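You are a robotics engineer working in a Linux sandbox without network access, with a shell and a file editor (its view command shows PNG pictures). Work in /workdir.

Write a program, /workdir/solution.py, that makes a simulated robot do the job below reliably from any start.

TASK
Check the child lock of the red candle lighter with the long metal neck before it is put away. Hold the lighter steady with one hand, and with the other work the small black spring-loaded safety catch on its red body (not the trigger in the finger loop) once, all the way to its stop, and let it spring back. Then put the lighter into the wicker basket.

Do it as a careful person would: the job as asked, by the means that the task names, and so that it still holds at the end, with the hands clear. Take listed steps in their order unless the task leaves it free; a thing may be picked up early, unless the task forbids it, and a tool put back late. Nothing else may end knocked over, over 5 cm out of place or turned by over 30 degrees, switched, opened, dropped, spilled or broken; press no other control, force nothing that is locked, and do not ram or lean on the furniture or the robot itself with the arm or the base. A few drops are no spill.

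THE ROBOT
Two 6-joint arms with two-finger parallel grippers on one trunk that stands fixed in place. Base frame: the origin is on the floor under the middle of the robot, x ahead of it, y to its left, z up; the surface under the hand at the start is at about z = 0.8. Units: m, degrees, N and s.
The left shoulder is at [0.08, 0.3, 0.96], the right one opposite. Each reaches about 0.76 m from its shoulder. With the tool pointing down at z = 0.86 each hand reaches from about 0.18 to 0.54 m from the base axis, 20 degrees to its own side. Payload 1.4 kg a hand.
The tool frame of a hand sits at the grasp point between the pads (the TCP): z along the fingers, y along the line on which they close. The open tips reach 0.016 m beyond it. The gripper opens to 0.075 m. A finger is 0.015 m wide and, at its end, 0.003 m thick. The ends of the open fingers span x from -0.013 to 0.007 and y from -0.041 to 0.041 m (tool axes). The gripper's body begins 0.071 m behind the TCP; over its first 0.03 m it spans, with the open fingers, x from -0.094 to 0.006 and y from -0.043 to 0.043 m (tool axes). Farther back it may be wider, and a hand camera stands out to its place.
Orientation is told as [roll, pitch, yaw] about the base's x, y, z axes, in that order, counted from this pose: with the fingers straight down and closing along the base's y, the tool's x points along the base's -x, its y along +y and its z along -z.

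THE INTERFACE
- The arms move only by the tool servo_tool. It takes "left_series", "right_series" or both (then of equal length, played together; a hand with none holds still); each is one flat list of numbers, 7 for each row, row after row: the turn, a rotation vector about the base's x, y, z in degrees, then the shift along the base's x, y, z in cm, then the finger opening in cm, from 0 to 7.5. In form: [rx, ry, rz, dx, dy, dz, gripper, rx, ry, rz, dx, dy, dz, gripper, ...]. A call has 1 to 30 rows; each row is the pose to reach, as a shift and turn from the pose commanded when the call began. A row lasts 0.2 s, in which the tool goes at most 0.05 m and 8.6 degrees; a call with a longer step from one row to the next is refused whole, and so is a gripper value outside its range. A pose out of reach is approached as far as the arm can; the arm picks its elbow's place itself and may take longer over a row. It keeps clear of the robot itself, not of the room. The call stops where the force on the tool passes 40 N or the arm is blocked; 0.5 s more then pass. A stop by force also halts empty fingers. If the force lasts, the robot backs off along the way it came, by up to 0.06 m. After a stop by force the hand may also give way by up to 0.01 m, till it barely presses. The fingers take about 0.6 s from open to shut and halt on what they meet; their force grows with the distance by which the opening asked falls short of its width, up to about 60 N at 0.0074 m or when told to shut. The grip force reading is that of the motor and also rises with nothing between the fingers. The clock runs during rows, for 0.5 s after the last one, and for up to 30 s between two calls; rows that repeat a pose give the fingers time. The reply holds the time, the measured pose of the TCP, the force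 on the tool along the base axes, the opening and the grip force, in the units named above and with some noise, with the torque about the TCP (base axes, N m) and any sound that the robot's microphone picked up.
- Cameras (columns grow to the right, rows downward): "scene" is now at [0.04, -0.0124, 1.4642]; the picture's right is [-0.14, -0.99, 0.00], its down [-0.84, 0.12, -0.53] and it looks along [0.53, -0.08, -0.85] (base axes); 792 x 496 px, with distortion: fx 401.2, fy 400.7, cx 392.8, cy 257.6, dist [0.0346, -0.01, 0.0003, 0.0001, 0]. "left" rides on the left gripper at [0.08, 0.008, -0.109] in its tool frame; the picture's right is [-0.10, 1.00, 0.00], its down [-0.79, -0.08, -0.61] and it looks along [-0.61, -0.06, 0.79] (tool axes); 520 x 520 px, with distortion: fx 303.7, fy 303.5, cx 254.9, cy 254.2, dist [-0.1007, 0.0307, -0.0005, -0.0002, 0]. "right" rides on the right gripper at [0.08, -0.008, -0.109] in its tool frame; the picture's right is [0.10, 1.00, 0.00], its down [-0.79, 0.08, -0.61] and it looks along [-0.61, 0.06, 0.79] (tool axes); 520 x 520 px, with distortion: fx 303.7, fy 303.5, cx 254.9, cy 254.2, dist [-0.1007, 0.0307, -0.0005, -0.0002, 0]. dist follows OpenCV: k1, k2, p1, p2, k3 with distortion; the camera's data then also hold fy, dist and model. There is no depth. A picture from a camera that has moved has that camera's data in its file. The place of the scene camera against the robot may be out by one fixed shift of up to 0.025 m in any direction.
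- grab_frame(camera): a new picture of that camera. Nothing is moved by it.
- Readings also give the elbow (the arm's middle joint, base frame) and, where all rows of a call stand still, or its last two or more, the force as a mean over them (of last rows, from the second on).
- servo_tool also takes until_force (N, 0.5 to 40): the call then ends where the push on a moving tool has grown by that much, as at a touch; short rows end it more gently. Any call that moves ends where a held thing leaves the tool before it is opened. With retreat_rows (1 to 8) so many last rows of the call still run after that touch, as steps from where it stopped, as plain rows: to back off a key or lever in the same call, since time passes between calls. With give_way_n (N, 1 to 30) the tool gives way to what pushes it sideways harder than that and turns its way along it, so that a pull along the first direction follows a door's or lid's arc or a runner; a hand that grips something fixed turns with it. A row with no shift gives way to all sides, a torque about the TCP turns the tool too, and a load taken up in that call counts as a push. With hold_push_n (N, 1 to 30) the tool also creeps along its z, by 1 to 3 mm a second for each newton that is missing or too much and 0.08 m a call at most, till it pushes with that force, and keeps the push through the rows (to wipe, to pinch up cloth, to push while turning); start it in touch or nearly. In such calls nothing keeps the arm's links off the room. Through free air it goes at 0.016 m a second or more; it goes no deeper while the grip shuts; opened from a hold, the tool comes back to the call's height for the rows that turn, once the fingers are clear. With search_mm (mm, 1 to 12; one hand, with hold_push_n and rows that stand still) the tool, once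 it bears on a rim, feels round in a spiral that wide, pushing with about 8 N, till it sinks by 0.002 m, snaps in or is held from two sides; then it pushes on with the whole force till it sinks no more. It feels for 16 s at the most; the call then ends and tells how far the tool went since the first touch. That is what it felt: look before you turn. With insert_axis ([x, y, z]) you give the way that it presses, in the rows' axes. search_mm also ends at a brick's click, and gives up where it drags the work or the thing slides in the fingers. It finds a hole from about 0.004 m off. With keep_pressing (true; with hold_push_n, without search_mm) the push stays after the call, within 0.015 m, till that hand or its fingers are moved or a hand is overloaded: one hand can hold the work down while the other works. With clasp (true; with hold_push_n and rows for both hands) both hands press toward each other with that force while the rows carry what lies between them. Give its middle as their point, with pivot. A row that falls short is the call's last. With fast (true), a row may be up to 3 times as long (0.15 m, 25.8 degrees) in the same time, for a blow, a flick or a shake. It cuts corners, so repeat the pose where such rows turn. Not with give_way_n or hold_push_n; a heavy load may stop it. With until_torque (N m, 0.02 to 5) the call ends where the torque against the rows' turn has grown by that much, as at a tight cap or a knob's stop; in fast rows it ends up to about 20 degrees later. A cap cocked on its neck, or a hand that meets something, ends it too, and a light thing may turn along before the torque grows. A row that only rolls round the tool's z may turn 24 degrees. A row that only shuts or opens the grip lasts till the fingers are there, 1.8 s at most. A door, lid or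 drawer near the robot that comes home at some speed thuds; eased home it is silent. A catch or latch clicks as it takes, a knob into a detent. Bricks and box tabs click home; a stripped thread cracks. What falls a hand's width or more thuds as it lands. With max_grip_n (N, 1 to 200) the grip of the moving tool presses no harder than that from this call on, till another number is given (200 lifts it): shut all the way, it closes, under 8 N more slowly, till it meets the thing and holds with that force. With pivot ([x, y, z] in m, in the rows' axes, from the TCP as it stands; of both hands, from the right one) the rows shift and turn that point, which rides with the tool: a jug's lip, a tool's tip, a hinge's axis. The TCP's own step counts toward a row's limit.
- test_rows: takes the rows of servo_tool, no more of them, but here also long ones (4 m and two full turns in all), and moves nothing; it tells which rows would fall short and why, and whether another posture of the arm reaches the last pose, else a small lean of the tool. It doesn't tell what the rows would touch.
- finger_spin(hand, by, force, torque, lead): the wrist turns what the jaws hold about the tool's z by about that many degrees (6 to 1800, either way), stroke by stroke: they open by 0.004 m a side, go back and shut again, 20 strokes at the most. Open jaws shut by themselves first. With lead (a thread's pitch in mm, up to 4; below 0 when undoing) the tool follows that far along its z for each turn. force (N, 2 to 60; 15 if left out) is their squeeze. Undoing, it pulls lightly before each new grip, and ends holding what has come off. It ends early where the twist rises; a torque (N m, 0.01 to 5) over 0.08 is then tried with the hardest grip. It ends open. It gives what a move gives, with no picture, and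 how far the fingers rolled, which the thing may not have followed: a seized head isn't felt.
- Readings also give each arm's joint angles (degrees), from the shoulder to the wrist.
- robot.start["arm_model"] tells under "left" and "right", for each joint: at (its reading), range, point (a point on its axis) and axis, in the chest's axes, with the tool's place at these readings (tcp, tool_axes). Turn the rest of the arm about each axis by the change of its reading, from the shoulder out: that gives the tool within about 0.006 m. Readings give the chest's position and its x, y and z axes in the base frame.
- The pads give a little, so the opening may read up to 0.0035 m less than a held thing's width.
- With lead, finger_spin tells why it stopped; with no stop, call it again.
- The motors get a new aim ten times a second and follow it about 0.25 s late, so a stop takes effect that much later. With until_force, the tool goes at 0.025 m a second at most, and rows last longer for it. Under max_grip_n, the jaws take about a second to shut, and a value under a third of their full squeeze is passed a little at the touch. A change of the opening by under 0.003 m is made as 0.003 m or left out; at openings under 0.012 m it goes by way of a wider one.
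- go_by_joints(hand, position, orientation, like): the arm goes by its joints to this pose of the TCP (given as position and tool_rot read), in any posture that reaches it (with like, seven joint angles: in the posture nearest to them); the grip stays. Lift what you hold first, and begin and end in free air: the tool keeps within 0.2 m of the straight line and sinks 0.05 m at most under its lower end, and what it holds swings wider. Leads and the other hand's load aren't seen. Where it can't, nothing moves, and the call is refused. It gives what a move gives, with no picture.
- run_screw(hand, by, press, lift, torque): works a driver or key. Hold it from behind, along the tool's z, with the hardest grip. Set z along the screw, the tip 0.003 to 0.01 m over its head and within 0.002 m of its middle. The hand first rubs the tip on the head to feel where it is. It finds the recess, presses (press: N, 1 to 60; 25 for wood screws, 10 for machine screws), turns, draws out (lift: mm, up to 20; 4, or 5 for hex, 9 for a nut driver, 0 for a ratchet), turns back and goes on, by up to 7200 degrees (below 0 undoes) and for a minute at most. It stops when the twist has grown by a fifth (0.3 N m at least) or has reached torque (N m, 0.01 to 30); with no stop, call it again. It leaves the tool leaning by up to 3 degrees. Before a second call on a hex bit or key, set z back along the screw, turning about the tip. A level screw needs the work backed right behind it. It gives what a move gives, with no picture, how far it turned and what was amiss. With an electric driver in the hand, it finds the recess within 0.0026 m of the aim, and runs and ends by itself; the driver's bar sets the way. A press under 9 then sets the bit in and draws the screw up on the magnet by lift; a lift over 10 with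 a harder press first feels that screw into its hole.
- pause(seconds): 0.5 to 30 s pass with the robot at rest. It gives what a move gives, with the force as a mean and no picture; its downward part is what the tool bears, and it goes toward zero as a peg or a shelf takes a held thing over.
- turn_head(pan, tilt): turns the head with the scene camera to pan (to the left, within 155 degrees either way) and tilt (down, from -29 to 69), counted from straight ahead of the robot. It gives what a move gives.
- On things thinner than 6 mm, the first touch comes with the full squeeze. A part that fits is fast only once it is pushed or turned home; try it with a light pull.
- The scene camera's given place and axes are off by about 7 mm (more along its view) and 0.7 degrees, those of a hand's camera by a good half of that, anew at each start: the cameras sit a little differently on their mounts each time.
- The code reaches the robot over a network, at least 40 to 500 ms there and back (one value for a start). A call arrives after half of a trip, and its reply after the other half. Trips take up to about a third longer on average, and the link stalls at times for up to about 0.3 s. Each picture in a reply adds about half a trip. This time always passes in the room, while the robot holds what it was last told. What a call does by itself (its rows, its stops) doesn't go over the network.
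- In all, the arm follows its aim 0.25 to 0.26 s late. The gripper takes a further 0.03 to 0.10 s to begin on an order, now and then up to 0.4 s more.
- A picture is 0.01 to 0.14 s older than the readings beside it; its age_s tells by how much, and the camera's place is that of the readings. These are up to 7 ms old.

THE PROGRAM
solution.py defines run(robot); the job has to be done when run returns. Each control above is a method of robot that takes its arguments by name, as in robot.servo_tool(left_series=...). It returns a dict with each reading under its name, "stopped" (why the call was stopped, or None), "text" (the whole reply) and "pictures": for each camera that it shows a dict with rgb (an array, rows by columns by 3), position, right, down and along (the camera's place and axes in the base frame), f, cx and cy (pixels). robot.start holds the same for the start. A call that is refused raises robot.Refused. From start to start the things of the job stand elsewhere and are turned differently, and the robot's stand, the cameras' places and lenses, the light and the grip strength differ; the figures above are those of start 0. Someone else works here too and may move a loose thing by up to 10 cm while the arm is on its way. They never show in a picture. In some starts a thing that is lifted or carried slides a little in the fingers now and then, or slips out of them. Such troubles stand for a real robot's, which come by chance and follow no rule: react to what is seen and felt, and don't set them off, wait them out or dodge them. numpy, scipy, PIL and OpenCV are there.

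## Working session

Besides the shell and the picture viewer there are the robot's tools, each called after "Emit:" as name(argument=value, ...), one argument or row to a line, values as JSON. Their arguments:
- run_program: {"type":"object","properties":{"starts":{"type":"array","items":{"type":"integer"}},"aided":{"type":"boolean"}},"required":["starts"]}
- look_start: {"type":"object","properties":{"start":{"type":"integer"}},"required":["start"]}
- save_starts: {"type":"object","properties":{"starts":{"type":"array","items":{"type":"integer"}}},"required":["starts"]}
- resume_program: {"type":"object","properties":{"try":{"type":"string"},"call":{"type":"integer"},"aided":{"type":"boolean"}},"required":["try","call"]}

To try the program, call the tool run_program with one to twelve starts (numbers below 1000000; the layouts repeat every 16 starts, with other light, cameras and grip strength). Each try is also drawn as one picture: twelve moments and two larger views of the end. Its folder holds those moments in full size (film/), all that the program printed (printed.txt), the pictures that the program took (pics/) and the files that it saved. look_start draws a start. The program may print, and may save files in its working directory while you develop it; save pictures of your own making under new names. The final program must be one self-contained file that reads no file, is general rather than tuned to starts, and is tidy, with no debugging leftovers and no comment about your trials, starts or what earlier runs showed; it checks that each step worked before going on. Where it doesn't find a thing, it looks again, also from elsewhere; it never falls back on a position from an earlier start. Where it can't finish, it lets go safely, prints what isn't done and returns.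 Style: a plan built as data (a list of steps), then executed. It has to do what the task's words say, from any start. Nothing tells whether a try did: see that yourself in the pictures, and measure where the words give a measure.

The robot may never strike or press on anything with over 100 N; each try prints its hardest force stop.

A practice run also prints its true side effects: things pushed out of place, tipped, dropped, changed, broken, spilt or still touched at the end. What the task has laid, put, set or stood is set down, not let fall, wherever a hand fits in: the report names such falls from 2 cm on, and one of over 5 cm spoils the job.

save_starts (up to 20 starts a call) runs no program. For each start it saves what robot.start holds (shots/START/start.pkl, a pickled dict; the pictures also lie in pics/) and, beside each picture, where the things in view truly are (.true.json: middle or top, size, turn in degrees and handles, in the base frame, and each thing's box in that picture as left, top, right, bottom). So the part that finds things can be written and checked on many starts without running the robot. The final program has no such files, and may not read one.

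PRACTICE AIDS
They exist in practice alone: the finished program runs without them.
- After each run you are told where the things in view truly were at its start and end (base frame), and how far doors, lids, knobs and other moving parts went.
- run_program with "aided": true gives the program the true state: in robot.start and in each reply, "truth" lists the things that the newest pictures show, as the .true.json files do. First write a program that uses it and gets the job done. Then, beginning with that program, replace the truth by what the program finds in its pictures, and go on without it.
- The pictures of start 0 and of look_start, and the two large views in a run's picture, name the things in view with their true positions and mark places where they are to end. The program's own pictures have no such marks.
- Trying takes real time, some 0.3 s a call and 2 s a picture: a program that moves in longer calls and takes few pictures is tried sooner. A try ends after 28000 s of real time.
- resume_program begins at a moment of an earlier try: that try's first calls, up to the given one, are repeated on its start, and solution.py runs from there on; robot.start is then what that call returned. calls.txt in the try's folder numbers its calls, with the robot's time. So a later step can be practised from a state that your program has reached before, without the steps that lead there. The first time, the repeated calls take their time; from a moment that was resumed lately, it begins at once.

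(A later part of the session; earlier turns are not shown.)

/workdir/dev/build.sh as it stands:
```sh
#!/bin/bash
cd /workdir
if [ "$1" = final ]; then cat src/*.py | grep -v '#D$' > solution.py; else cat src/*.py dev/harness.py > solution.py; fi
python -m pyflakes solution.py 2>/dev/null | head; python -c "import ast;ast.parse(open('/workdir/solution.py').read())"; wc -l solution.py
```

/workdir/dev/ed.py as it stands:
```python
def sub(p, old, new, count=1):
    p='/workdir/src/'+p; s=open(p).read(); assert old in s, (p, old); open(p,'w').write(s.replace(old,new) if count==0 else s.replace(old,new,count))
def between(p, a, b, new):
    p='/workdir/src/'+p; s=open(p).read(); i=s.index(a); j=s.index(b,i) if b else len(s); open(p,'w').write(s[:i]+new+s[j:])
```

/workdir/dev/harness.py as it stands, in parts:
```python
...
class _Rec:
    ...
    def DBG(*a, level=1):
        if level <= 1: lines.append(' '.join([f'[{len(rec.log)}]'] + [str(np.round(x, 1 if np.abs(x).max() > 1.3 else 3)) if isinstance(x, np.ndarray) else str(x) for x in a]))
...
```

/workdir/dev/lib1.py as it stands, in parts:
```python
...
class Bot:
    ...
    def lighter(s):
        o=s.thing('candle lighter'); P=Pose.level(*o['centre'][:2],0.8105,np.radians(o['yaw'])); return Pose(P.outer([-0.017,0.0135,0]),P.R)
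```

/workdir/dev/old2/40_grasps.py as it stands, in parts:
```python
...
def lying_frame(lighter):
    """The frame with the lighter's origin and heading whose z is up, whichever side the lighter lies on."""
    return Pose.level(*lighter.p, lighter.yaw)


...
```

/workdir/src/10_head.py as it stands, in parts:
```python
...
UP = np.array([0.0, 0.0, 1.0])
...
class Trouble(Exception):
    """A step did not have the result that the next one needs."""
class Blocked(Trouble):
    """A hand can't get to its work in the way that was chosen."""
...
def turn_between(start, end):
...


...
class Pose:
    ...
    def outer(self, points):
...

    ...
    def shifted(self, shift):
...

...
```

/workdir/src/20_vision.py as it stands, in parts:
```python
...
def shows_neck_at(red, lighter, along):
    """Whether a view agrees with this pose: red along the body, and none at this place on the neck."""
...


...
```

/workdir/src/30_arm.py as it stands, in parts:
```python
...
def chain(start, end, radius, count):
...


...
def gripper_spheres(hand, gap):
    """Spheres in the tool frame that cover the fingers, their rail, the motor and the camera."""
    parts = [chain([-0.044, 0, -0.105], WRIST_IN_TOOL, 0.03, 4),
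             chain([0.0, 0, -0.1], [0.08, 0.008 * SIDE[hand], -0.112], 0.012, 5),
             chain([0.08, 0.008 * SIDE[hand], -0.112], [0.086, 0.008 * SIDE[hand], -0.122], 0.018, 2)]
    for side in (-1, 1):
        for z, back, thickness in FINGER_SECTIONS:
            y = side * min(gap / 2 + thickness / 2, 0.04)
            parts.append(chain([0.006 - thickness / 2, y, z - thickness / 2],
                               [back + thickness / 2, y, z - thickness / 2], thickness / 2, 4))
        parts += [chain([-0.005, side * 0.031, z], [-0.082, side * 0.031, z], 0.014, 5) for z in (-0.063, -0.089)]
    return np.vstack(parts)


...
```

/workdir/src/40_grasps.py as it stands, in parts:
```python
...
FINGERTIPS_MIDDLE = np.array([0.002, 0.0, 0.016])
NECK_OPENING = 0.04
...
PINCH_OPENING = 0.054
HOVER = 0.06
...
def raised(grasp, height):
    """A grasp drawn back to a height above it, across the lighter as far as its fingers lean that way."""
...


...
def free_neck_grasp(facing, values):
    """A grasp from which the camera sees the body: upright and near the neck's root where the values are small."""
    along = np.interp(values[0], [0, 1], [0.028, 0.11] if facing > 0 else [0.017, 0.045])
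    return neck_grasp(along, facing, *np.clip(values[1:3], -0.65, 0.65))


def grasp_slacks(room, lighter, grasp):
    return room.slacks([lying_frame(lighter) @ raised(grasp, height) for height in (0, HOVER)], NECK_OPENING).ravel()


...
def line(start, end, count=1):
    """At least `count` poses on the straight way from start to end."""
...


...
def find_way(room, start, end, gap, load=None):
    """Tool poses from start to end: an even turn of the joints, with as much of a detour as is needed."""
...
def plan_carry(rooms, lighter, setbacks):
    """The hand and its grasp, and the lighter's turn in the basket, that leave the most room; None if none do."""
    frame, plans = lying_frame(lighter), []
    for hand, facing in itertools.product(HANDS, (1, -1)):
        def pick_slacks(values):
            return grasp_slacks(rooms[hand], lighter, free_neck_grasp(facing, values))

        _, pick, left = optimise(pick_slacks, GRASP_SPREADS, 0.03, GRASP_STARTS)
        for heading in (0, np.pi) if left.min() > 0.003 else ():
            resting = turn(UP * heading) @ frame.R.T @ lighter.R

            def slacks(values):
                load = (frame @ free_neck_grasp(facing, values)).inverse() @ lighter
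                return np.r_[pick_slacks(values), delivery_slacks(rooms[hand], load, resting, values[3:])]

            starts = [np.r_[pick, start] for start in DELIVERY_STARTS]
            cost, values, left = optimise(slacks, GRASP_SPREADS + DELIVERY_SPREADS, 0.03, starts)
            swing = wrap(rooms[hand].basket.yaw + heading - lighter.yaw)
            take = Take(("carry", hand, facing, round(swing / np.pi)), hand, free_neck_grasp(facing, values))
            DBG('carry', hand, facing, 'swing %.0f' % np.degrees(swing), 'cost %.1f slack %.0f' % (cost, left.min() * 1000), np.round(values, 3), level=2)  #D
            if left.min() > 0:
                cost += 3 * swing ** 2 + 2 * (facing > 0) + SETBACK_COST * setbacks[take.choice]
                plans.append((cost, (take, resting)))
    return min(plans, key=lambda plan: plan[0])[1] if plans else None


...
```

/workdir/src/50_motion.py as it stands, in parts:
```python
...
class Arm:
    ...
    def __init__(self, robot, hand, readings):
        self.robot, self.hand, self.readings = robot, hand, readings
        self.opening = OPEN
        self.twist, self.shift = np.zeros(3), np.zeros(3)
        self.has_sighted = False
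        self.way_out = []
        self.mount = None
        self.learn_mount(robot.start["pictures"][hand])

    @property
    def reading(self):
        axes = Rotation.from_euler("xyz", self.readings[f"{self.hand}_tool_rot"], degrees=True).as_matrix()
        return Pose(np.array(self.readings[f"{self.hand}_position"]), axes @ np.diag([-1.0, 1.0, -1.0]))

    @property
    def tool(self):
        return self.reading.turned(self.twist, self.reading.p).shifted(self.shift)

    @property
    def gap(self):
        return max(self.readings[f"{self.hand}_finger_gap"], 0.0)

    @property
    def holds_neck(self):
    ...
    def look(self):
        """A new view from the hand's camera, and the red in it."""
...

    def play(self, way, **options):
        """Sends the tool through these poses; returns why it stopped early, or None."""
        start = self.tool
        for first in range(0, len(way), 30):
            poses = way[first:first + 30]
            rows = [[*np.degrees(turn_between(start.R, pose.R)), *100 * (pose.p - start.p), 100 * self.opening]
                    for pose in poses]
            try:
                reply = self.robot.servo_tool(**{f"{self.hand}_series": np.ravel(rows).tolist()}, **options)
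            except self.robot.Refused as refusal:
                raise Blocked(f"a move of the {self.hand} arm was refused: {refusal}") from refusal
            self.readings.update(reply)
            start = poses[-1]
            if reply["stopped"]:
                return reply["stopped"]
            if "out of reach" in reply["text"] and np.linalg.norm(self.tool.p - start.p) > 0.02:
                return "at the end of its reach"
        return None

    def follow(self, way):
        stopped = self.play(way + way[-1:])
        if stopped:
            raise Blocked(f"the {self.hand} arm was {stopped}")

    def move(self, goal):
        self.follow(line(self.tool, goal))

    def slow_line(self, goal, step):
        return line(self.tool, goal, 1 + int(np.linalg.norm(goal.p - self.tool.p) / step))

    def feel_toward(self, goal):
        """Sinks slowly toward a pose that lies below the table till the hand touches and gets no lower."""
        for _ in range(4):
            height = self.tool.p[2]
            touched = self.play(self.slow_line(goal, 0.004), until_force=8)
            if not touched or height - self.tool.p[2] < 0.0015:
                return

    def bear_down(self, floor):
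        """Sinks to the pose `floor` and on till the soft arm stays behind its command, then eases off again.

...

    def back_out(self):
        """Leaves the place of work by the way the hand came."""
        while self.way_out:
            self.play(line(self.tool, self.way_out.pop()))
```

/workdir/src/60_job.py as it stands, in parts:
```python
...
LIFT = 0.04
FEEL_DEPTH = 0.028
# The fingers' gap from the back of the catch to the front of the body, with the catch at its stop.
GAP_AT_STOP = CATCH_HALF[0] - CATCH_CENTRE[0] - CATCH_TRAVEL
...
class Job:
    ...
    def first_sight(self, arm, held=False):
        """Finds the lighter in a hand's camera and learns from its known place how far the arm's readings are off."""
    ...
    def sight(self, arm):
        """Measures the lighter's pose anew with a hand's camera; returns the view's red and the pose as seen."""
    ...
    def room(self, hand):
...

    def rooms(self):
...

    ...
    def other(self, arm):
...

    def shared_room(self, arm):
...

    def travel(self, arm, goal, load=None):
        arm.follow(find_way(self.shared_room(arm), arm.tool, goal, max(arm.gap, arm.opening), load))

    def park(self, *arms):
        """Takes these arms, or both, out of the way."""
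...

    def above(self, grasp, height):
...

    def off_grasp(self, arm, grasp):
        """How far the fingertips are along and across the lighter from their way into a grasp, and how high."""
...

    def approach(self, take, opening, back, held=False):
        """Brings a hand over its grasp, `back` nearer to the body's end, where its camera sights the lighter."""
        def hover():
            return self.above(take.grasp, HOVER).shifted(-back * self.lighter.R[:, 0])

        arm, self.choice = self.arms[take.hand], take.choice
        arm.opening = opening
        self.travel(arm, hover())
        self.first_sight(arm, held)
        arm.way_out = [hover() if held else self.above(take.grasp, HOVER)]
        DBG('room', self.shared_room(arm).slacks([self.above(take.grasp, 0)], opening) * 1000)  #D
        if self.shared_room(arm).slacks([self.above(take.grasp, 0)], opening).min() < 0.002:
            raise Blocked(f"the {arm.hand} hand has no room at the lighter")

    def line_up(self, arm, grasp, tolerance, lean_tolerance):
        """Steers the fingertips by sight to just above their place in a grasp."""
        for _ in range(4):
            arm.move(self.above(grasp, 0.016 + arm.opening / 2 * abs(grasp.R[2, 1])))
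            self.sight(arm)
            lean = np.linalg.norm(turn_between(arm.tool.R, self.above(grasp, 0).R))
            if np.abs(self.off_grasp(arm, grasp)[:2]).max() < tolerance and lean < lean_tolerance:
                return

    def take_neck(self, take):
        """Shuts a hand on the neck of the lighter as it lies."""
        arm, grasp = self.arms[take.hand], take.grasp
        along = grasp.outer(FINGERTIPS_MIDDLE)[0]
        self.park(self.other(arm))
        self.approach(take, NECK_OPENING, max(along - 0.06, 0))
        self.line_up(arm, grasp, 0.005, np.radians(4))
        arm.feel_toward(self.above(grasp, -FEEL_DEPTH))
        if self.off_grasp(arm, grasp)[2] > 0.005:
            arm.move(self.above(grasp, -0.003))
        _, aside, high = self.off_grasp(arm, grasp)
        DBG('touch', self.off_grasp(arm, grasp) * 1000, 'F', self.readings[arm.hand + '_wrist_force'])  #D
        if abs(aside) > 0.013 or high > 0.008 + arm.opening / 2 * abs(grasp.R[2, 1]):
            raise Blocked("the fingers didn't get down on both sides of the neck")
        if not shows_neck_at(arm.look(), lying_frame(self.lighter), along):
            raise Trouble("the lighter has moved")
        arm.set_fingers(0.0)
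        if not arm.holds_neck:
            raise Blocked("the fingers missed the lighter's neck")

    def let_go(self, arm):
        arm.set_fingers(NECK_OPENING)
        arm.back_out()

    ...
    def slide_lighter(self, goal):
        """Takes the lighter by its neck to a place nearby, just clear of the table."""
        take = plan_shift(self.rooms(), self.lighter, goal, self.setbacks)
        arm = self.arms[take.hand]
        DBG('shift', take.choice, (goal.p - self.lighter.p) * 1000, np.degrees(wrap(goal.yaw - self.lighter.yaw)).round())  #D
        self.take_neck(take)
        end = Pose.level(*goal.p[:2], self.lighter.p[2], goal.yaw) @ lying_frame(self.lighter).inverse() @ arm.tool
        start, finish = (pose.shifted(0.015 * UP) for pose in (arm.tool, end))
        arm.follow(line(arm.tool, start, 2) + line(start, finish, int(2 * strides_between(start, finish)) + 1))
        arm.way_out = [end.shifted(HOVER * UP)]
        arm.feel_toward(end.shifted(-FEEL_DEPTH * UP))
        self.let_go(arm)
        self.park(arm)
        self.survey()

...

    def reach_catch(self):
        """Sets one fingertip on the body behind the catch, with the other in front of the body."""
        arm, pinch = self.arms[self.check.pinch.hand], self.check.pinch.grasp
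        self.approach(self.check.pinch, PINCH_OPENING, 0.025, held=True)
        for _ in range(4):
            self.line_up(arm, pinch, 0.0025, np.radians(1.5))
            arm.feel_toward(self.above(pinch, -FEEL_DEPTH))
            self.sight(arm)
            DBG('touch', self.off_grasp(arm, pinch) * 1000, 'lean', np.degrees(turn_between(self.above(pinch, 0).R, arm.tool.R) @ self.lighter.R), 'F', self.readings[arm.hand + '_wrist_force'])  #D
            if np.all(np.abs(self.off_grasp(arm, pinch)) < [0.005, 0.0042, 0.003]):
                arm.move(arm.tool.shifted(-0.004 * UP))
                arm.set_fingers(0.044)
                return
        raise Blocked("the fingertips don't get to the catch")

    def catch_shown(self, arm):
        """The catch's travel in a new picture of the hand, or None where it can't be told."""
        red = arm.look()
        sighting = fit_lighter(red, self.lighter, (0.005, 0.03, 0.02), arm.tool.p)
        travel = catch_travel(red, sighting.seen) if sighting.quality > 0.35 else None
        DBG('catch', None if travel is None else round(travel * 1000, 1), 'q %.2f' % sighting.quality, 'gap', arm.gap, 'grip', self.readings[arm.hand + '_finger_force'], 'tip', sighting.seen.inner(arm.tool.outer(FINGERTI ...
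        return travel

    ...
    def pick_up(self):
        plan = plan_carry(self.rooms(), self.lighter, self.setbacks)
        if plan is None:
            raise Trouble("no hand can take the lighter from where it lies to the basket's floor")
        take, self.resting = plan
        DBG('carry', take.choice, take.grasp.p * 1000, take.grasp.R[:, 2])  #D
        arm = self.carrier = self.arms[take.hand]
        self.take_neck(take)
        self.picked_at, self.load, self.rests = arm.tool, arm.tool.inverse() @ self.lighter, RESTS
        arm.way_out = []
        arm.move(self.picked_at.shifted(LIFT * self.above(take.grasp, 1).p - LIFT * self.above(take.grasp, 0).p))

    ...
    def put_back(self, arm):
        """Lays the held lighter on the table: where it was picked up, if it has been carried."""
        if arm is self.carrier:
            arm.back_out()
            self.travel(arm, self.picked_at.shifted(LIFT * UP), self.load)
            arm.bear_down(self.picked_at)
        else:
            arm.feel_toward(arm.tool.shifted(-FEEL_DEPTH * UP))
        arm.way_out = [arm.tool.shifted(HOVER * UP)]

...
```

```bash
cd /workdir && cat > /tmp/e.py <<'E'
exec(open('/workdir/dev/ed.py').read())
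sub('30_arm.py','''        parts += [chain([-0.005, side * 0.031, z], [-0.082, side * 0.031, z], 0.014, 5) for z in (-0.063, -0.089)]
''','''        parts += [chain([-0.005, side * 0.031, z], [-0.082, side * 0.031, z], 0.014, 5) for z in (-0.063, -0.089)]
        parts += [chain([x, side * 0.039, -0.052], [x, side * 0.039, -0.098], 0.005, 4) for x in (0.002, -0.09)]
''')
sub('40_grasps.py','[0.028, 0.11] if facing > 0 else [0.017, 0.045]','[0.036, 0.11] if facing > 0 else [0.019, 0.045]')
sub('40_grasps.py','''def grasp_slacks(room, lighter, grasp):
    return room.slacks([lying_frame(lighter) @ raised(grasp, height) for height in (0, HOVER)], NECK_OPENING).ravel()
''','''def grasp_slacks(room, lighter, grasp, gap=NECK_OPENING):
    """The distances left on the way down into a grasp."""
    return room.slacks([lying_frame(lighter) @ raised(grasp, height) for height in (0, HOVER / 2, HOVER)], gap)
''')
sub('40_grasps.py','''            return grasp_slacks(rooms[hand], lighter, free_neck_grasp(facing, values))
''','''            return grasp_slacks(rooms[hand], lighter, free_neck_grasp(facing, values)).ravel()
''')
between('50_motion.py','    def play(','    def back_out','''    def play(self, way, **options):
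        """Sends the tool through these poses; returns why it stopped early, or None."""
        start, self.strain = self.aim, 0.0
        for first in range(0, len(way), 30):
            poses = way[first:first + 30]
            rows = [[*np.degrees(turn_between(start.R, pose.R)), *100 * (pose.p - start.p), 100 * self.opening]
                    for pose in poses]
            try:
                reply = self.robot.servo_tool(**{f"{self.hand}_series": np.ravel(rows).tolist()}, **options)
            except self.robot.Refused as refusal:
                raise Blocked(f"a move of the {self.hand} arm was refused: {refusal}") from refusal
            self.readings.update(reply)
            start = poses[-1]
            if reply["stopped"]:
                return reply["stopped"]
            if "out of reach" in reply["text"] and np.linalg.norm(self.tool.p - start.p) > 0.02:
                return "at the end of its reach"
        return None

    def follow(self, way):
        stopped = self.play(way + way[-1:])
        if stopped:
            raise Blocked(f"the {self.hand} arm was {stopped}")

    def move(self, goal):
        self.follow(line(self.aim, goal))

    def press_toward(self, goal, **options):
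        """Goes slowly to a pose just beyond a surface below, on which the soft arm then bears lightly."""
        way = line(self.aim, goal, 1 + int(np.linalg.norm(goal.p - self.aim.p) / 0.007))
        stopped = self.play(way + [goal], **options)
        self.strain = 0.0 if stopped else np.clip(self.tool.p[2] - goal.p[2], 0, 0.04)
        DBG('press', 'strain %.0f' % (self.strain * 1000), stopped or '', self.readings[self.hand + '_wrist_force'], level=2)  #D
        return stopped

    def bear_down(self, floor):
        """Sinks to the pose `floor` and on till the arm stays behind its aim, then eases off again."""
        for depth in (0.015, 0.035):
            if self.press_toward(floor.shifted(-depth * UP)) or self.strain > 0.008:
                break
        DBG('bear down', depth, 'strain %.0f' % (self.strain * 1000), self.readings[self.hand + '_wrist_force'])  #D
        self.press_toward(self.aim.shifted(0.6 * self.strain * UP))

    def set_fingers(self, opening, force=200):
        self.opening = opening
        self.press_toward(self.aim, max_grip_n=force)

''')
sub('50_motion.py','self.play(line(self.tool, self.way_out.pop()))','self.play(line(self.aim, self.way_out.pop()))')
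sub('50_motion.py','''    @property
    def gap(self):''','''    @property
    def aim(self):
        """The pose that the tool is told to take: lower than its own while it bears on something."""
        return self.tool.shifted(-self.strain * UP)

    @property
    def gap(self):''')
sub('50_motion.py','        self.has_sighted = False\n','        self.strain = 0.0\n        self.has_sighted = False\n')
sub('50_motion.py','way + [goal], **options','way + [goal] * 2, **options')
sub('60_job.py','FEEL_DEPTH = 0.028\n','')
sub('60_job.py','find_way(self.shared_room(arm), arm.tool, goal','find_way(self.shared_room(arm), arm.aim, goal')
between('60_job.py','        arm, self.choice = self.arms[take.hand], take.choice','    def let_go','''        arm, self.choice = self.arms[take.hand], take.choice
        arm.opening, planned_blind = opening, not arm.has_sighted
        self.travel(arm, hover())
        self.first_sight(arm, held)
        arm.way_out = [hover() if held else self.above(take.grasp, HOVER)]
        slacks = grasp_slacks(self.shared_room(arm), self.lighter, take.grasp, opening)
        DBG('room', slacks.min(0) * 1000)  #D
        if planned_blind and slacks[:, 1].min() < 0.015:
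            raise Trouble(f"the {arm.hand} hand is nearer to the basket than planned")
        if slacks[0].min() < 0.002:
            raise Blocked(f"the {arm.hand} hand has no room at the lighter")

    def line_up(self, arm, grasp, tolerance, lean_tolerance):
        """Steers the fingertips by sight to just above their place in a grasp."""
        for _ in range(4):
            goal = self.above(grasp, 0.018 + arm.opening / 2 * abs(grasp.R[2, 1]))
            arm.move(goal)
            if arm.tool.p[2] - goal.p[2] > 0.02:
                raise Blocked(f"something is in the way of the {arm.hand} hand")
            self.sight(arm)
            lean = np.linalg.norm(turn_between(arm.tool.R, self.above(grasp, 0).R))
            if np.abs(self.off_grasp(arm, grasp)[:2]).max() < tolerance and lean < lean_tolerance:
                return

    def take_neck(self, take):
        """Shuts a hand on the neck of the lighter as it lies."""
        arm, grasp = self.arms[take.hand], take.grasp
        along = grasp.outer(FINGERTIPS_MIDDLE)[0]
        self.park(self.other(arm))
        self.approach(take, NECK_OPENING, max(along - 0.06, 0))
        self.line_up(arm, grasp, 0.005, np.radians(4))
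        for depth in (0.008, 0.016):
            arm.press_toward(self.above(grasp, -depth))
            _, aside, high = self.off_grasp(arm, grasp)
            if high < 0.004:
                break
        DBG('touch', self.off_grasp(arm, grasp) * 1000, 'strain %.0f' % (arm.strain * 1000), 'F', self.readings[arm.hand + '_wrist_force'])  #D
        if abs(aside) > 0.013 or high > 0.008 + arm.opening / 2 * abs(grasp.R[2, 1]):
            raise Blocked("the fingers didn't get down on both sides of the neck")
        if not shows_neck_at(arm.look(), lying_frame(self.lighter), along):
            raise Trouble("the lighter has moved")
        arm.set_fingers(0.0)
        if not arm.holds_neck:
            raise Blocked("the fingers missed the lighter's neck")

''')
sub('60_job.py','''        arm.follow(line(arm.tool, start, 2) + line(''','''        arm.follow(line(arm.aim, start, 2) + line(''')
sub('60_job.py','arm.feel_toward(end.shifted(-FEEL_DEPTH * UP))','arm.bear_down(end)')
sub('60_job.py','arm.feel_toward(arm.tool.shifted(-FEEL_DEPTH * UP))','arm.bear_down(arm.tool)')
between('60_job.py','    def reach_catch','    def catch_shown','''    def land_at_catch(self, arm, pinch):
        """Lowers the fingertips till one rests on the body; tells whether they are at their place."""
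        for depth in (0.007, 0.014, 0.021):
            arm.press_toward(self.above(pinch, -depth))
            self.sight(arm)
            along, across, high = self.off_grasp(arm, pinch)
            DBG('touch', self.off_grasp(arm, pinch) * 1000, 'strain %.0f' % (arm.strain * 1000), 'lean', np.degrees(turn_between(self.above(pinch, 0).R, arm.tool.R) @ self.lighter.R), 'F', self.readings[arm.hand + '_wrist_force'])  #D
            if abs(along) > 0.005 or abs(across) > 0.0042 or high < -0.003:
                return False
            if high < 0.0015 or (high < 0.003 and depth > 0.01):
                return True
        return False

    def reach_catch(self):
        """Sets one fingertip on the body behind the catch, with the other in front of the body."""
        arm, pinch = self.arms[self.check.pinch.hand], self.check.pinch.grasp
        self.approach(self.check.pinch, PINCH_OPENING, 0.025, held=True)
        for _ in range(4):
            self.line_up(arm, pinch, 0.0025, np.radians(1.5))
            if self.land_at_catch(arm, pinch):
                arm.set_fingers(0.044)
                return
        raise Blocked("the fingertips don't get to the catch")

''')
sub('60_job.py','''arm.move(self.picked_at.shifted(LIFT * self.above(take.grasp, 1).p - LIFT * self.above(take.grasp, 0).p))''','''arm.move(arm.tool.shifted(self.above(take.grasp, LIFT).p - self.above(take.grasp, 0).p))''')
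E
python /tmp/e.py; dev/build.sh; python dev/p5.py 0 | grep -v hold
```

```text
1502 solution.py
0 left slack 24 | ('carry', 'left', 1, 0) x57 [-0.06 -0.01 -1.  ] t 0.1 0.8
   carry n14 z1.00 [17, 97, 47, 40, 247, 47, 33, 13] rise@139 1.5s deliv [12.  2. 25.] back n19 z1.02 [26, 129, 110, 39, 352] 0.8s
1 left slack -58 -> right 24 move [-34.  50.] -1 by ('shift', 'right', 1) x34 z[ 0.  0. -1.] | ('carry', 'left', 1, 0) x32 [ 0.13 -0.02 -0.99] t 0.5 1.2
   carry n13 z1.01 [17, 95, 54, 59, 150, 50, 33, 27] rise@151 0.9s deliv [13. 10. 27.] back n17 z1.01 [25, 133, 110, 40, 282] 0.9s
2 left slack -10 -> left 24 move [-42.  -0.] -5 by ('shift', 'left', 1) x34 z[ 0.  0. -1.] | ('carry', 'right', -1, 0) x19 [ 0.1  -0.04 -0.99] t 0.5 1.3
   carry n11 z0.99 [17, 69, 55, 36, 181, 52, 33, 37] rise@170 1.6s deliv [17. 27. 30.] back n17 z1.00 [25, 115, 110, 32, 268] 1.5s
3 left slack 24 | ('carry', 'right', -1, 0) x20 [ 0.05 -0.03 -1.  ] t 0.1 1.3
   carry n11 z1.00 [17, 73, 59, 43, 209, 55, 33, 31] rise@163 0.6s deliv [17. 42. 36.] back n16 z1.01 [26, 123, 110, 38, 306] 0.6s
4 right slack 16 -> right 24 move [-15.   1.] 25 by ('shift', 'left', 1) x34 z[ 0.  0. -1.] | ('carry', 'right', 1, 0) x39 [-0.05  0.03 -1.  ] t 0.6 1.4
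   carry n12 z1.00 [18, 93, 55, 35, 232, 54, 33, 31] rise@158 1.2s deliv [18. 28. 30.] back n16 z1.00 [26, 129, 110, 35, 346] 0.5s
5 left slack -20 -> left 23 move [-62.  10.] -23 by ('shift', 'left', 1) x34 z[-0.   -0.01 -1.  ] | ('carry', 'right', -1, 0) x19 [ 0.13 -0.04 -0.99] t 0.5 1.1
   carry n10 z1.00 [17, 76, 60, 39, 181, 54, 33, 19] rise@133 0.9s deliv [17. 26. 29.] back n17 z1.01 [25, 117, 110, 33, 267] 0.4s
6 left slack 24 | ('carry', 'right', -1, 0) x20 [ 0.08 -0.03 -1.  ] t 0.0 1.0
   carry n11 z1.00 [18, 95, 53, 40, 234, 47, 33, 9] rise@120 0.8s deliv [17. 26. 29.] back n17 z1.00 [26, 123, 110, 33, 302] 0.3s
7 right slack 24 | ('carry', 'right', 1, 0) x48 [-0.05  0.03 -1.  ] t 0.0 0.9
   carry n13 z1.00 [17, 48, 51, 41, 97, 49, 33, 17] rise@143 0.7s deliv [17. 26. 30.] back n18 z1.01 [25, 121, 110, 40, 303] 0.3s
8 left slack -15 -> left 24 move [-18. -42.] 23 by ('shift', 'left', 1) x34 z[ 0.  0. -1.] | ('carry', 'left', -1, 0) x22 [-0.06 -0.04 -1.  ] t 0.4 1.2
   carry n11 z0.99 [17, 119, 52, 34, 231, 49, 33, 15] rise@138 0.8s deliv [17. 29. 30.] back n15 z1.00 [26, 129, 110, 33, 261] 0.3s
9 right slack 4 -> right 24 move [-25.   6.] 5 by ('shift', 'left', -1) x21 z[ 0.  0. -1.] | ('carry', 'right', 1, 0) x39 [-0.06  0.03 -1.  ] t 0.4 1.0
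   carry n11 z0.99 [17, 50, 55, 36, 113, 53, 33, 21] rise@129 0.4s deliv [17. 28. 30.] back n16 z1.00 [26, 121, 110, 35, 299] 0.4s
10 left slack 24 | ('carry', 'right', -1, 0) x19 [ 0.12 -0.04 -0.99] t 0.1 1.2
   carry n11 z0.99 [18, 88, 61, 37, 212, 57, 33, 37] rise@172 0.9s deliv [17. 26. 30.] back n17 z1.00 [26, 127, 110, 32, 325] 0.3s
11 right slack 24 | ('carry', 'right', 1, 0) x38 [-0.06  0.04 -1.  ] t 0.1 0.8
   carry n12 z0.99 [17, 65, 51, 38, 192, 50, 33, 13] rise@150 0.4s deliv [17. 28. 30.] back n16 z1.00 [26, 126, 110, 35, 325] 0.3s
12 right slack 24 | ('carry', 'right', 1, 0) x35 [-0.06  0.04 -1.  ] t 0.1 1.0
   carry n12 z0.99 [17, 86, 58, 40, 179, 56, 33, 41] rise@190 0.7s deliv [17. 27. 29.] back n17 z1.00 [26, 134, 110, 34, 397] 0.3s
13 right slack 24 | ('carry', 'right', 1, 0) x46 [-0.04  0.02 -1.  ] t 0.1 0.9
   carry n12 z1.00 [18, 86, 53, 40, 204, 53, 33, 32] rise@163 0.8s deliv [16. 23. 28.] back n18 z1.01 [25, 120, 110, 37, 295] 0.3s
14 left slack -5 -> left 24 move [-36.  -1.] -6 by ('shift', 'right', -1) x21 z[ 0.  0. -1.] | ('carry', 'right', -1, 0) x22 [-0.05 -0.03 -1.  ] t 0.4 0.8
   carry n13 z1.00 [17, 36, 56, 38, 169, 51, 33, 16] rise@109 0.5s deliv [17. 27. 30.] back n25 z1.01 [23, 115, 110, 37, 245] 0.2s
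15 left slack 9 -> left 24 move [26.  8.] -1 by ('shift', 'right', -1) x21 z[ 0.  0. -1.] | ('carry', 'right', -1, 0) x20 [ 0.09 -0.03 -1.  ] t 0.5 1.0
   carry n11 z1.00 [17, 60, 54, 36, 181, 47, 33, 11] rise@128 1.0s deliv [17. 27. 30.] back n16 z1.00 [25, 108, 110, 33, 248] 0.5s
```

```bash
cd /workdir && sed -i 's/cost += 3 \* swing \*\* 2/cost += 1.5 * swing ** 2/' src/40_grasps.py && dev/build.sh && python dev/p5.py 0 0 1 | grep -v hold
```

```text
1502 solution.py
0 left slack 24 | ('carry', 'left', 1, 1) x33 [ 0.05 -0.   -1.  ] t 0.1 0.7
   carry n28 z1.00 [17, 87, 46, 40, 232, 45, 33, 12] rise@158 1.2s deliv [15. 19. 28.] back n16 z1.01 [26, 134, 110, 40, 309] 0.7s
1 left slack -58 -> right 24 move [-34.  50.] -1 by ('shift', 'right', 1) x34 z[ 0.  0. -1.] | ('carry', 'left', 1, 0) x32 [ 0.13 -0.02 -0.99] t 0.4 1.0
   carry n13 z1.01 [17, 95, 54, 59, 150, 50, 33, 27] rise@151 0.5s deliv [13. 10. 27.] back n17 z1.01 [25, 133, 110, 40, 282] 0.5s
```

Emit:
run_program(
  starts=[5,7,8,9,10,11],
  aided=true,
)

```text
start 5: the program ran to its end; ended at 115 s after 78 calls; force stops 0; side effects: none; picture: runs/016_start5/film.png
truly, at the start (base frame, m): candle lighter middle [0.409, -0.017, 0.81], turned 91.0 degrees; lighter safety button middle [0.397, -0.066, 0.823], slid to -0.0 (shut 0.0, open 0.012); wicker basket middle [0.59, -0.006, 0.865], turned 92.0 degrees; candle snuffer middle [0.402, -0.45, 0.824], turned 0.0 degrees; sponge middle [0.57, -0.37, 0.816]; first table drawer middle [0.454, 0.367, 0.682], slid to 0.0 (shut 0.0, open 0.34); stylus middle [0.593, 0.37, 0.805], turned 8.0 degrees; lighter trigger middle [0.419, -0.067, 0.81], slid to -0.0 (shut 0.0, open 0.008); second table drawer middle [0.454, -0.105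, 0.682], slid to 0.0 (shut 0.0, open 0.34); drinking glass middle [0.55, -0.55, 0.855], turned 0.0 degrees; lid middle [0.58, 0.55, 0.848], turned -80.0 degrees; clay mask jar middle [0.58, 0.55, 0.825], turned -80.0 degrees; screw-top bubble bath bottle middle [0.74, -0.32, 0.891], turned -90.0 degrees; third table drawer middle [0.454, -0.577, 0.682], slid to 0.0 (shut 0.0, open 0.34); lid middle [0.74, -0.32, 0.978], turned -90.0 degrees; candle lid middle [0.8, 0.18, 0.806], turned 0.0 degrees
truly, at the end (base frame, m): candle lighter middle [0.631, -0.008, 0.818], turned 94.0 degrees; lighter safety button middle [0.621, -0.058, 0.831], slid to -0.0 (shut 0.0, open 0.012); wicker basket middle [0.59, -0.006, 0.865], turned 91.0 degrees; candle snuffer middle [0.402, -0.45, 0.824], turned 0.0 degrees; sponge middle [0.57, -0.37, 0.816]; first table drawer middle [0.454, 0.367, 0.682], slid to 0.0 (shut 0.0, open 0.34); stylus middle [0.593, 0.37, 0.805], turned 8.0 degrees; drinking glass middle [0.55, -0.55, 0.855], turned 0.0 degrees; second table drawer middle [0.454, -0.105, 0.682], slid to 0.0 (shut 0.0, open 0.34); third table drawer middle [0.454, -0.577, 0.682], slid to 0.0 (shut 0.0, open 0.34); makeup brush middle [0.64, 0.465, 0.816], turned 4.0 degrees; lid middle [0.74, -0.32, 0.978], turned -90.0 degrees; screw-top bubble bath bottle middle [0.74, -0.32, 0.891], turned -90.0 degrees; lighter trigger middle [0.644, -0.058, 0.818], slid to -0.0 (shut 0.0, open 0.008)
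truly, parts that move: lighter safety button slides from 0 (shut) to 12 (open) mm: -0 at the start, -0 to 12 on the way, -0 at the end; first table drawer slides from 0 (shut) to 340 (open) mm: 0 at the start, 0 to 0 on the way, 0 at the end; lighter trigger slides from 0 (shut) to 8 (open) mm: -0 at the start, -0 to -0 on the way, -0 at the end; second table drawer slides from 0 (shut) to 340 (open) mm: 0 at the start, 0 to 0 on the way, 0 at the end; third table drawer slides from 0 (shut) to 340 (open) mm: 0 at the start, 0 to 0 on the way, 0 at the end
Done.

start 7: the program ran to its end; ended at 91 s after 61 calls; force stops 0; side effects: none; picture: runs/016_start7/film.png
truly, at the start (base frame, m): candle lighter middle [0.311, 0.109, 0.81], turned -68.0 degrees; lighter safety button middle [0.305, 0.16, 0.823], slid to -0.0 (shut 0.0, open 0.012); wicker basket middle [0.62, -0.02, 0.865], turned 90.0 degrees; candle snuffer middle [0.402, -0.45, 0.824], turned 0.0 degrees; sponge middle [0.57, -0.37, 0.816]; lighter trigger middle [0.283, 0.153, 0.81], slid to -0.0 (shut 0.0, open 0.008); first table drawer middle [0.454, 0.367, 0.682], slid to 0.0 (shut 0.0, open 0.34); stylus middle [0.593, 0.37, 0.805], turned 8.0 degrees; second table drawer middle [0.454, -0.105, 0.682], slid to 0.0 (shut 0.0, open 0.34); drinking glass middle [0.55, -0.55, 0.855], turned 0.0 degrees; lid middle [0.58, 0.55, 0.848], turned -80.0 degrees; clay mask jar middle [0.58, 0.55, 0.825], turned -80.0 degrees; makeup brush middle [0.64, 0.465, 0.816], turned 4.0 degrees; screw-top bubble bath bottle middle [0.74, -0.32, 0.891], turned -90.0 degrees; third table drawer middle [0.454, -0.577, 0.682], slid to 0.0 (shut 0.0, open 0.34); lid middle [0.74, -0.32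, 0.978], turned -90.0 degrees
truly, at the end (base frame, m): candle lighter middle [0.649, -0.02, 0.818], turned -96.0 degrees; lighter safety button middle [0.667, 0.027, 0.831], slid to -0.0 (shut 0.0, open 0.012); wicker basket middle [0.62, -0.02, 0.865], turned 90.0 degrees; candle snuffer middle [0.402, -0.45, 0.824], turned 0.0 degrees; sponge middle [0.57, -0.37, 0.816]; first table drawer middle [0.454, 0.367, 0.682], slid to 0.0 (shut 0.0, open 0.34); stylus middle [0.593, 0.37, 0.805], turned 8.0 degrees; drinking glass middle [0.55, -0.55, 0.855], turned 0.0 degrees; lid middle [0.58, 0.55, 0.848], turned -80.0 degrees; clay mask jar middle [0.58, 0.55, 0.825], turned -80.0 degrees; second table drawer middle [0.454, -0.105, 0.682], slid to 0.0 (shut 0.0, open 0.34); third table drawer middle [0.454, -0.577, 0.682], slid to 0.0 (shut 0.0, open 0.34); makeup brush middle [0.64, 0.465, 0.816], turned 4.0 degrees; lid middle [0.74, -0.32, 0.978], turned -90.0 degrees; screw-top bubble bath bottle middle [0.74, -0.32, 0.891], turned -90.0 degrees; lighter trigger middle [0.645, 0.031, 0.818], slid to -0.0 (shut 0.0, open 0.008)
truly, parts that move: lighter safety button slides from 0 (shut) to 12 (open) mm: -0 at the start, -0 to 12 on the way, -0 at the end; lighter trigger slides from 0 (shut) to 8 (open) mm: -0 at the start, -0 to -0 on the way, -0 at the end; first table drawer slides from 0 (shut) to 340 (open) mm: 0 at the start, 0 to 0 on the way, 0 at the end; second table drawer slides from 0 (shut) to 340 (open) mm: 0 at the start, 0 to 0 on the way, 0 at the end; third table drawer slides from 0 (shut) to 340 (open) mm: 0 at the start, 0 to 0 on the way, 0 at the end
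Trouble in 'hold the lighter steady': the lighter isn't where it was last seen
Done.

start 8: the program ran to its end; ended at 128 s after 80 calls; force stops 0; side effects: none; picture: runs/016_start8/film.png
truly, at the start (base frame, m): candle lighter middle [0.352, 0.121, 0.81], turned 49.0 degrees; lighter safety button middle [0.31, 0.093, 0.823], slid to -0.0 (shut 0.0, open 0.012); wicker basket middle [0.6, 0.001, 0.865], turned 86.0 degrees; candle snuffer middle [0.402, -0.45, 0.824], turned 0.0 degrees; sponge middle [0.57, -0.37, 0.816]; first table drawer middle [0.454, 0.367, 0.682], slid to 0.0 (shut 0.0, open 0.34); stylus middle [0.593, 0.37, 0.805], turned 8.0 degrees; lighter trigger middle [0.326, 0.077, 0.81], slid to -0.0 (shut 0.0, open 0.008); second table drawer middle [0.454, -0.105, 0.682], slid to 0.0 (shut 0.0, open 0.34); drinking glass middle [0.55, -0.55, 0.855], turned 0.0 degrees; lid middle [0.58, 0.55, 0.848], turned -80.0 degrees; clay mask jar middle [0.58, 0.55, 0.825], turned -80.0 degrees; screw-top bubble bath bottle middle [0.74, -0.32, 0.891], turned -90.0 degrees; third table drawer middle [0.454, -0.577, 0.682], slid to 0.0 (shut 0.0, open 0.34); lid middle [0.74, -0.32, 0.978], turned -90.0 degrees; candle lid middle [0.8, 0.18, 0.806], turned 0.0 degrees
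truly, at the end (base frame, m): candle lighter middle [0.637, -0.004, 0.818], turned 86.0 degrees; lighter safety button middle [0.62, -0.052, 0.831], slid to -0.0 (shut 0.0, open 0.012); wicker basket middle [0.6, 0.001, 0.865], turned 86.0 degrees; candle snuffer middle [0.402, -0.45, 0.824], turned 0.0 degrees; sponge middle [0.57, -0.37, 0.816]; first table drawer middle [0.454, 0.367, 0.682], slid to 0.0 (shut 0.0, open 0.34); stylus middle [0.593, 0.37, 0.805], turned 8.0 degrees; drinking glass middle [0.55, -0.55, 0.855], turned 0.0 degrees; second table drawer middle [0.454, -0.105, 0.682], slid to 0.0 (shut 0.0, open 0.34); third table drawer middle [0.454, -0.577, 0.682], slid to 0.0 (shut 0.0, open 0.34); makeup brush middle [0.64, 0.465, 0.816], turned 4.0 degrees; lid middle [0.74, -0.32, 0.978], turned -90.0 degrees; screw-top bubble bath bottle middle [0.74, -0.32, 0.891], turned -90.0 degrees; lighter trigger middle [0.642, -0.055, 0.818], slid to -0.0 (shut 0.0, open 0.008)
truly, parts that move: lighter safety button slides from 0 (shut) to 12 (open) mm: -0 at the start, -0 to 12 on the way, -0 at the end; first table drawer slides from 0 (shut) to 340 (open) mm: 0 at the start, 0 to 0 on the way, 0 at the end; lighter trigger slides from 0 (shut) to 8 (open) mm: -0 at the start, -0 to -0 on the way, -0 at the end; second table drawer slides from 0 (shut) to 340 (open) mm: 0 at the start, 0 to 0 on the way, 0 at the end; third table drawer slides from 0 (shut) to 340 (open) mm: 0 at the start, 0 to 0 on the way, 0 at the end
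Trouble in 'hold the lighter steady': the lighter has moved
Done.

start 9: the program ran to its end; ended at 178 s after 100 calls; force stops 1, the hardest at 42 N; side effects: none; picture: runs/016_start9/film.png
truly, at the start (base frame, m): candle lighter middle [0.329, 0.087, 0.81], turned -98.0 degrees; lighter safety button middle [0.349, 0.134, 0.823], slid to -0.0 (shut 0.0, open 0.012); wicker basket middle [0.575, -0.038, 0.865], turned -88.0 degrees; candle snuffer middle [0.402, -0.45, 0.824], turned 0.0 degrees; lighter trigger middle [0.328, 0.138, 0.81], slid to -0.0 (shut 0.0, open 0.008); sponge middle [0.57, -0.37, 0.816]; stylus middle [0.593, 0.37, 0.805], turned 8.0 degrees; first table drawer middle [0.454, 0.367, 0.682], slid to 0.0 (shut 0.0, open 0.34); second table drawer middle [0.454, -0.105, 0.682], slid to 0.0 (shut 0.0, open 0.34); drinking glass middle [0.55, -0.55, 0.855], turned 0.0 degrees; lid middle [0.58, 0.55, 0.848], turned -80.0 degrees; clay mask jar middle [0.58, 0.55, 0.825], turned -80.0 degrees; makeup brush middle [0.64, 0.465, 0.816], turned 4.0 degrees; screw-top bubble bath bottle middle [0.74, -0.32, 0.891], turned -90.0 degrees; third table drawer middle [0.454, -0.577, 0.682], slid to 0.0 (shut 0.0, open 0.34); lid middle [0.74, -0.32, 0.978], turned -90.0 degrees
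truly, at the end (base frame, m): candle lighter middle [0.581, -0.033, 0.818], turned -89.0 degrees; lighter safety button middle [0.593, 0.017, 0.831], slid to -0.0 (shut 0.0, open 0.012); wicker basket middle [0.575, -0.038, 0.865], turned -88.0 degrees; candle snuffer middle [0.402, -0.45, 0.824], turned 0.0 degrees; sponge middle [0.57, -0.37, 0.816]; first table drawer middle [0.454, 0.367, 0.682], slid to 0.0 (shut 0.0, open 0.34); stylus middle [0.593, 0.37, 0.805], turned 8.0 degrees; drinking glass middle [0.55, -0.55, 0.855], turned 0.0 degrees; lid middle [0.58, 0.55, 0.848], turned -80.0 degrees; second table drawer middle [0.454, -0.105, 0.682], slid to 0.0 (shut 0.0, open 0.34); third table drawer middle [0.454, -0.577, 0.682], slid to 0.0 (shut 0.0, open 0.34); makeup brush middle [0.64, 0.465, 0.816], turned 4.0 degrees; lid middle [0.74, -0.32, 0.978], turned -90.0 degrees; lighter trigger middle [0.571, 0.018, 0.818], slid to -0.0 (shut 0.0, open 0.008); screw-top bubble bath bottle middle [0.74, -0.32, 0.891], turned -90.0 degrees
truly, parts that move: lighter safety button slides from 0 (shut) to 12 (open) mm: -0 at the start, -0 to 12 on the way, -0 at the end; lighter trigger slides from 0 (shut) to 8 (open) mm: -0 at the start, -0 to -0 on the way, -0 at the end; first table drawer slides from 0 (shut) to 340 (open) mm: 0 at the start, 0 to 0 on the way, 0 at the end; second table drawer slides from 0 (shut) to 340 (open) mm: 0 at the start, 0 to 0 on the way, 0 at the end; third table drawer slides from 0 (shut) to 340 (open) mm: 0 at the start, 0 to 0 on the way, 0 at the end
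Trouble in 'make room for both hands': the lighter has been moved
      STOP 48 stopped in row 5 (right hand): the held thing left the tool; the comma
Trouble in 'carry it over the basket': the right arm was stopped in row 5 (right hand): the held thing left the tool; the commanded pose is now the measured one
      STOP 59 stopped in row 1 (left hand): the force on the tool passed its limit a
Trouble in 'pick the lighter up': the fingers missed the lighter's neck
Trouble in 'pick the lighter up': the right hand has no room at the lighter
Done.

start 10: the program ran to its end; ended at 96 s after 57 calls; force stops 0; side effects: none; picture: runs/016_start10/film.png
truly, at the start (base frame, m): candle lighter middle [0.376, -0.036, 0.81], turned 104.0 degrees; lighter safety button middle [0.374, -0.087, 0.823], slid to -0.0 (shut 0.0, open 0.012); wicker basket middle [0.62, -0.07, 0.865], turned 90.0 degrees; candle snuffer middle [0.402, -0.5, 0.824], turned 0.0 degrees; stylus middle [0.593, 0.32, 0.805], turned 8.0 degrees; first table drawer middle [0.454, 0.317, 0.682], slid to 0.0 (shut 0.0, open 0.34); sponge middle [0.57, -0.42, 0.816]; lighter trigger middle [0.396, -0.083, 0.81], slid to -0.0 (shut 0.0, open 0.008); second table drawer middle [0.454, -0.155, 0.682], slid to 0.0 (shut 0.0, open 0.34); lid middle [0.58, 0.5, 0.848], turned -80.0 degrees; clay mask jar middle [0.58, 0.5, 0.825], turned -80.0 degrees; makeup brush middle [0.64, 0.415, 0.816], turned 4.0 degrees; drinking glass middle [0.55, -0.6, 0.855], turned 0.0 degrees; screw-top bubble bath bottle middle [0.74, -0.37, 0.891], turned -90.0 degrees; lid middle [0.74, -0.37, 0.978], turned -90.0 degrees; third table drawer middle [0.454, -0.627, 0.682], slid to 0.0 (shut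 0.0, open 0.34)
truly, at the end (base frame, m): candle lighter middle [0.663, -0.073, 0.818], turned 92.0 degrees; lighter safety button middle [0.651, -0.122, 0.831], slid to -0.0 (shut 0.0, open 0.012); wicker basket middle [0.62, -0.07, 0.865], turned 90.0 degrees; candle snuffer middle [0.402, -0.5, 0.824], turned 0.0 degrees; first table drawer middle [0.454, 0.317, 0.682], slid to 0.0 (shut 0.0, open 0.34); sponge middle [0.57, -0.42, 0.816]; stylus middle [0.593, 0.32, 0.805], turned 8.0 degrees; lid middle [0.58, 0.5, 0.848], turned -80.0 degrees; second table drawer middle [0.454, -0.155, 0.682], slid to 0.0 (shut 0.0, open 0.34); drinking glass middle [0.55, -0.6, 0.855], turned 0.0 degrees; makeup brush middle [0.64, 0.415, 0.816], turned 4.0 degrees; third table drawer middle [0.454, -0.627, 0.682], slid to 0.0 (shut 0.0, open 0.34); lid middle [0.74, -0.37, 0.978], turned -90.0 degrees; screw-top bubble bath bottle middle [0.74, -0.37, 0.891], turned -90.0 degrees; lighter trigger middle [0.673, -0.123, 0.818], slid to -0.0 (shut 0.0, open 0.008)
truly, parts that move: lighter safety button slides from 0 (shut) to 12 (open) mm: -0 at the start, -0 to 12 on the way, -0 at the end; first table drawer slides from 0 (shut) to 340 (open) mm: 0 at the start, 0 to 0 on the way, 0 at the end; lighter trigger slides from 0 (shut) to 8 (open) mm: -0 at the start, -0 to -0 on the way, -0 at the end; second table drawer slides from 0 (shut) to 340 (open) mm: 0 at the start, 0 to 0 on the way, 0 at the end; third table drawer slides from 0 (shut) to 340 (open) mm: 0 at the start, 0 to 0 on the way, 0 at the end
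Done.

start 11: the program ran to its end; ended at 79 s after 52 calls; force stops 0; side effects: none; picture: runs/016_start11/film.png
truly, at the start (base frame, m): candle lighter middle [0.279, 0.004, 0.81], turned -90.0 degrees; lighter safety button middle [0.292, 0.053, 0.823], slid to -0.0 (shut 0.0, open 0.012); wicker basket middle [0.611, -0.064, 0.865], turned -90.0 degrees; first table drawer middle [0.454, 0.317, 0.682], slid to 0.0 (shut 0.0, open 0.34); stylus middle [0.593, 0.32, 0.805], turned 8.0 degrees; candle snuffer middle [0.402, -0.5, 0.824], turned 0.0 degrees; sponge middle [0.57, -0.42, 0.816]; second table drawer middle [0.454, -0.155, 0.682], slid to 0.0 (shut 0.0, open 0.34); lid middle [0.58, 0.5, 0.848], turned -80.0 degrees; clay mask jar middle [0.58, 0.5, 0.825], turned -80.0 degrees; lighter trigger middle [0.27, 0.055, 0.81], slid to -0.0 (shut 0.0, open 0.008); makeup brush middle [0.64, 0.415, 0.816], turned 4.0 degrees; drinking glass middle [0.55, -0.6, 0.855], turned 0.0 degrees; screw-top bubble bath bottle middle [0.74, -0.37, 0.891], turned -90.0 degrees; lid middle [0.74, -0.37, 0.978], turned -90.0 degrees; third table drawer middle [0.454, -0.627, 0.682], slid to 0.0 (shut 0.0, open 0.34)
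truly, at the end (base frame, m): candle lighter middle [0.641, -0.064, 0.818], turned -88.0 degrees; lighter safety button middle [0.652, -0.015, 0.831], slid to -0.0 (shut 0.0, open 0.012); wicker basket middle [0.611, -0.064, 0.865], turned -90.0 degrees; candle snuffer middle [0.402, -0.5, 0.824], turned 0.0 degrees; first table drawer middle [0.454, 0.317, 0.682], slid to 0.0 (shut 0.0, open 0.34); sponge middle [0.57, -0.42, 0.816]; stylus middle [0.593, 0.32, 0.805], turned 8.0 degrees; lid middle [0.58, 0.5, 0.848], turned -80.0 degrees; second table drawer middle [0.454, -0.155, 0.682], slid to 0.0 (shut 0.0, open 0.34); drinking glass middle [0.55, -0.6, 0.855], turned 0.0 degrees; makeup brush middle [0.64, 0.415, 0.816], turned 4.0 degrees; third table drawer middle [0.454, -0.627, 0.682], slid to 0.0 (shut 0.0, open 0.34); lid middle [0.74, -0.37, 0.978], turned -90.0 degrees; screw-top bubble bath bottle middle [0.74, -0.37, 0.891], turned -90.0 degrees
truly, parts that move: lighter safety button slides from 0 (shut) to 12 (open) mm: -0 at the start, -0 to 12 on the way, -0 at the end; first table drawer slides from 0 (shut) to 340 (open) mm: 0 at the start, 0 to 0 on the way, 0 at the end; second table drawer slides from 0 (shut) to 340 (open) mm: 0 at the start, 0 to 0 on the way, 0 at the end; lighter trigger slides from 0 (shut) to 8 (open) mm: -0 at the start, -0 to -0 on the way, -0 at the end; third table drawer slides from 0 (shut) to 340 (open) mm: 0 at the start, 0 to 0 on the way, 0 at the end
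Done.
```

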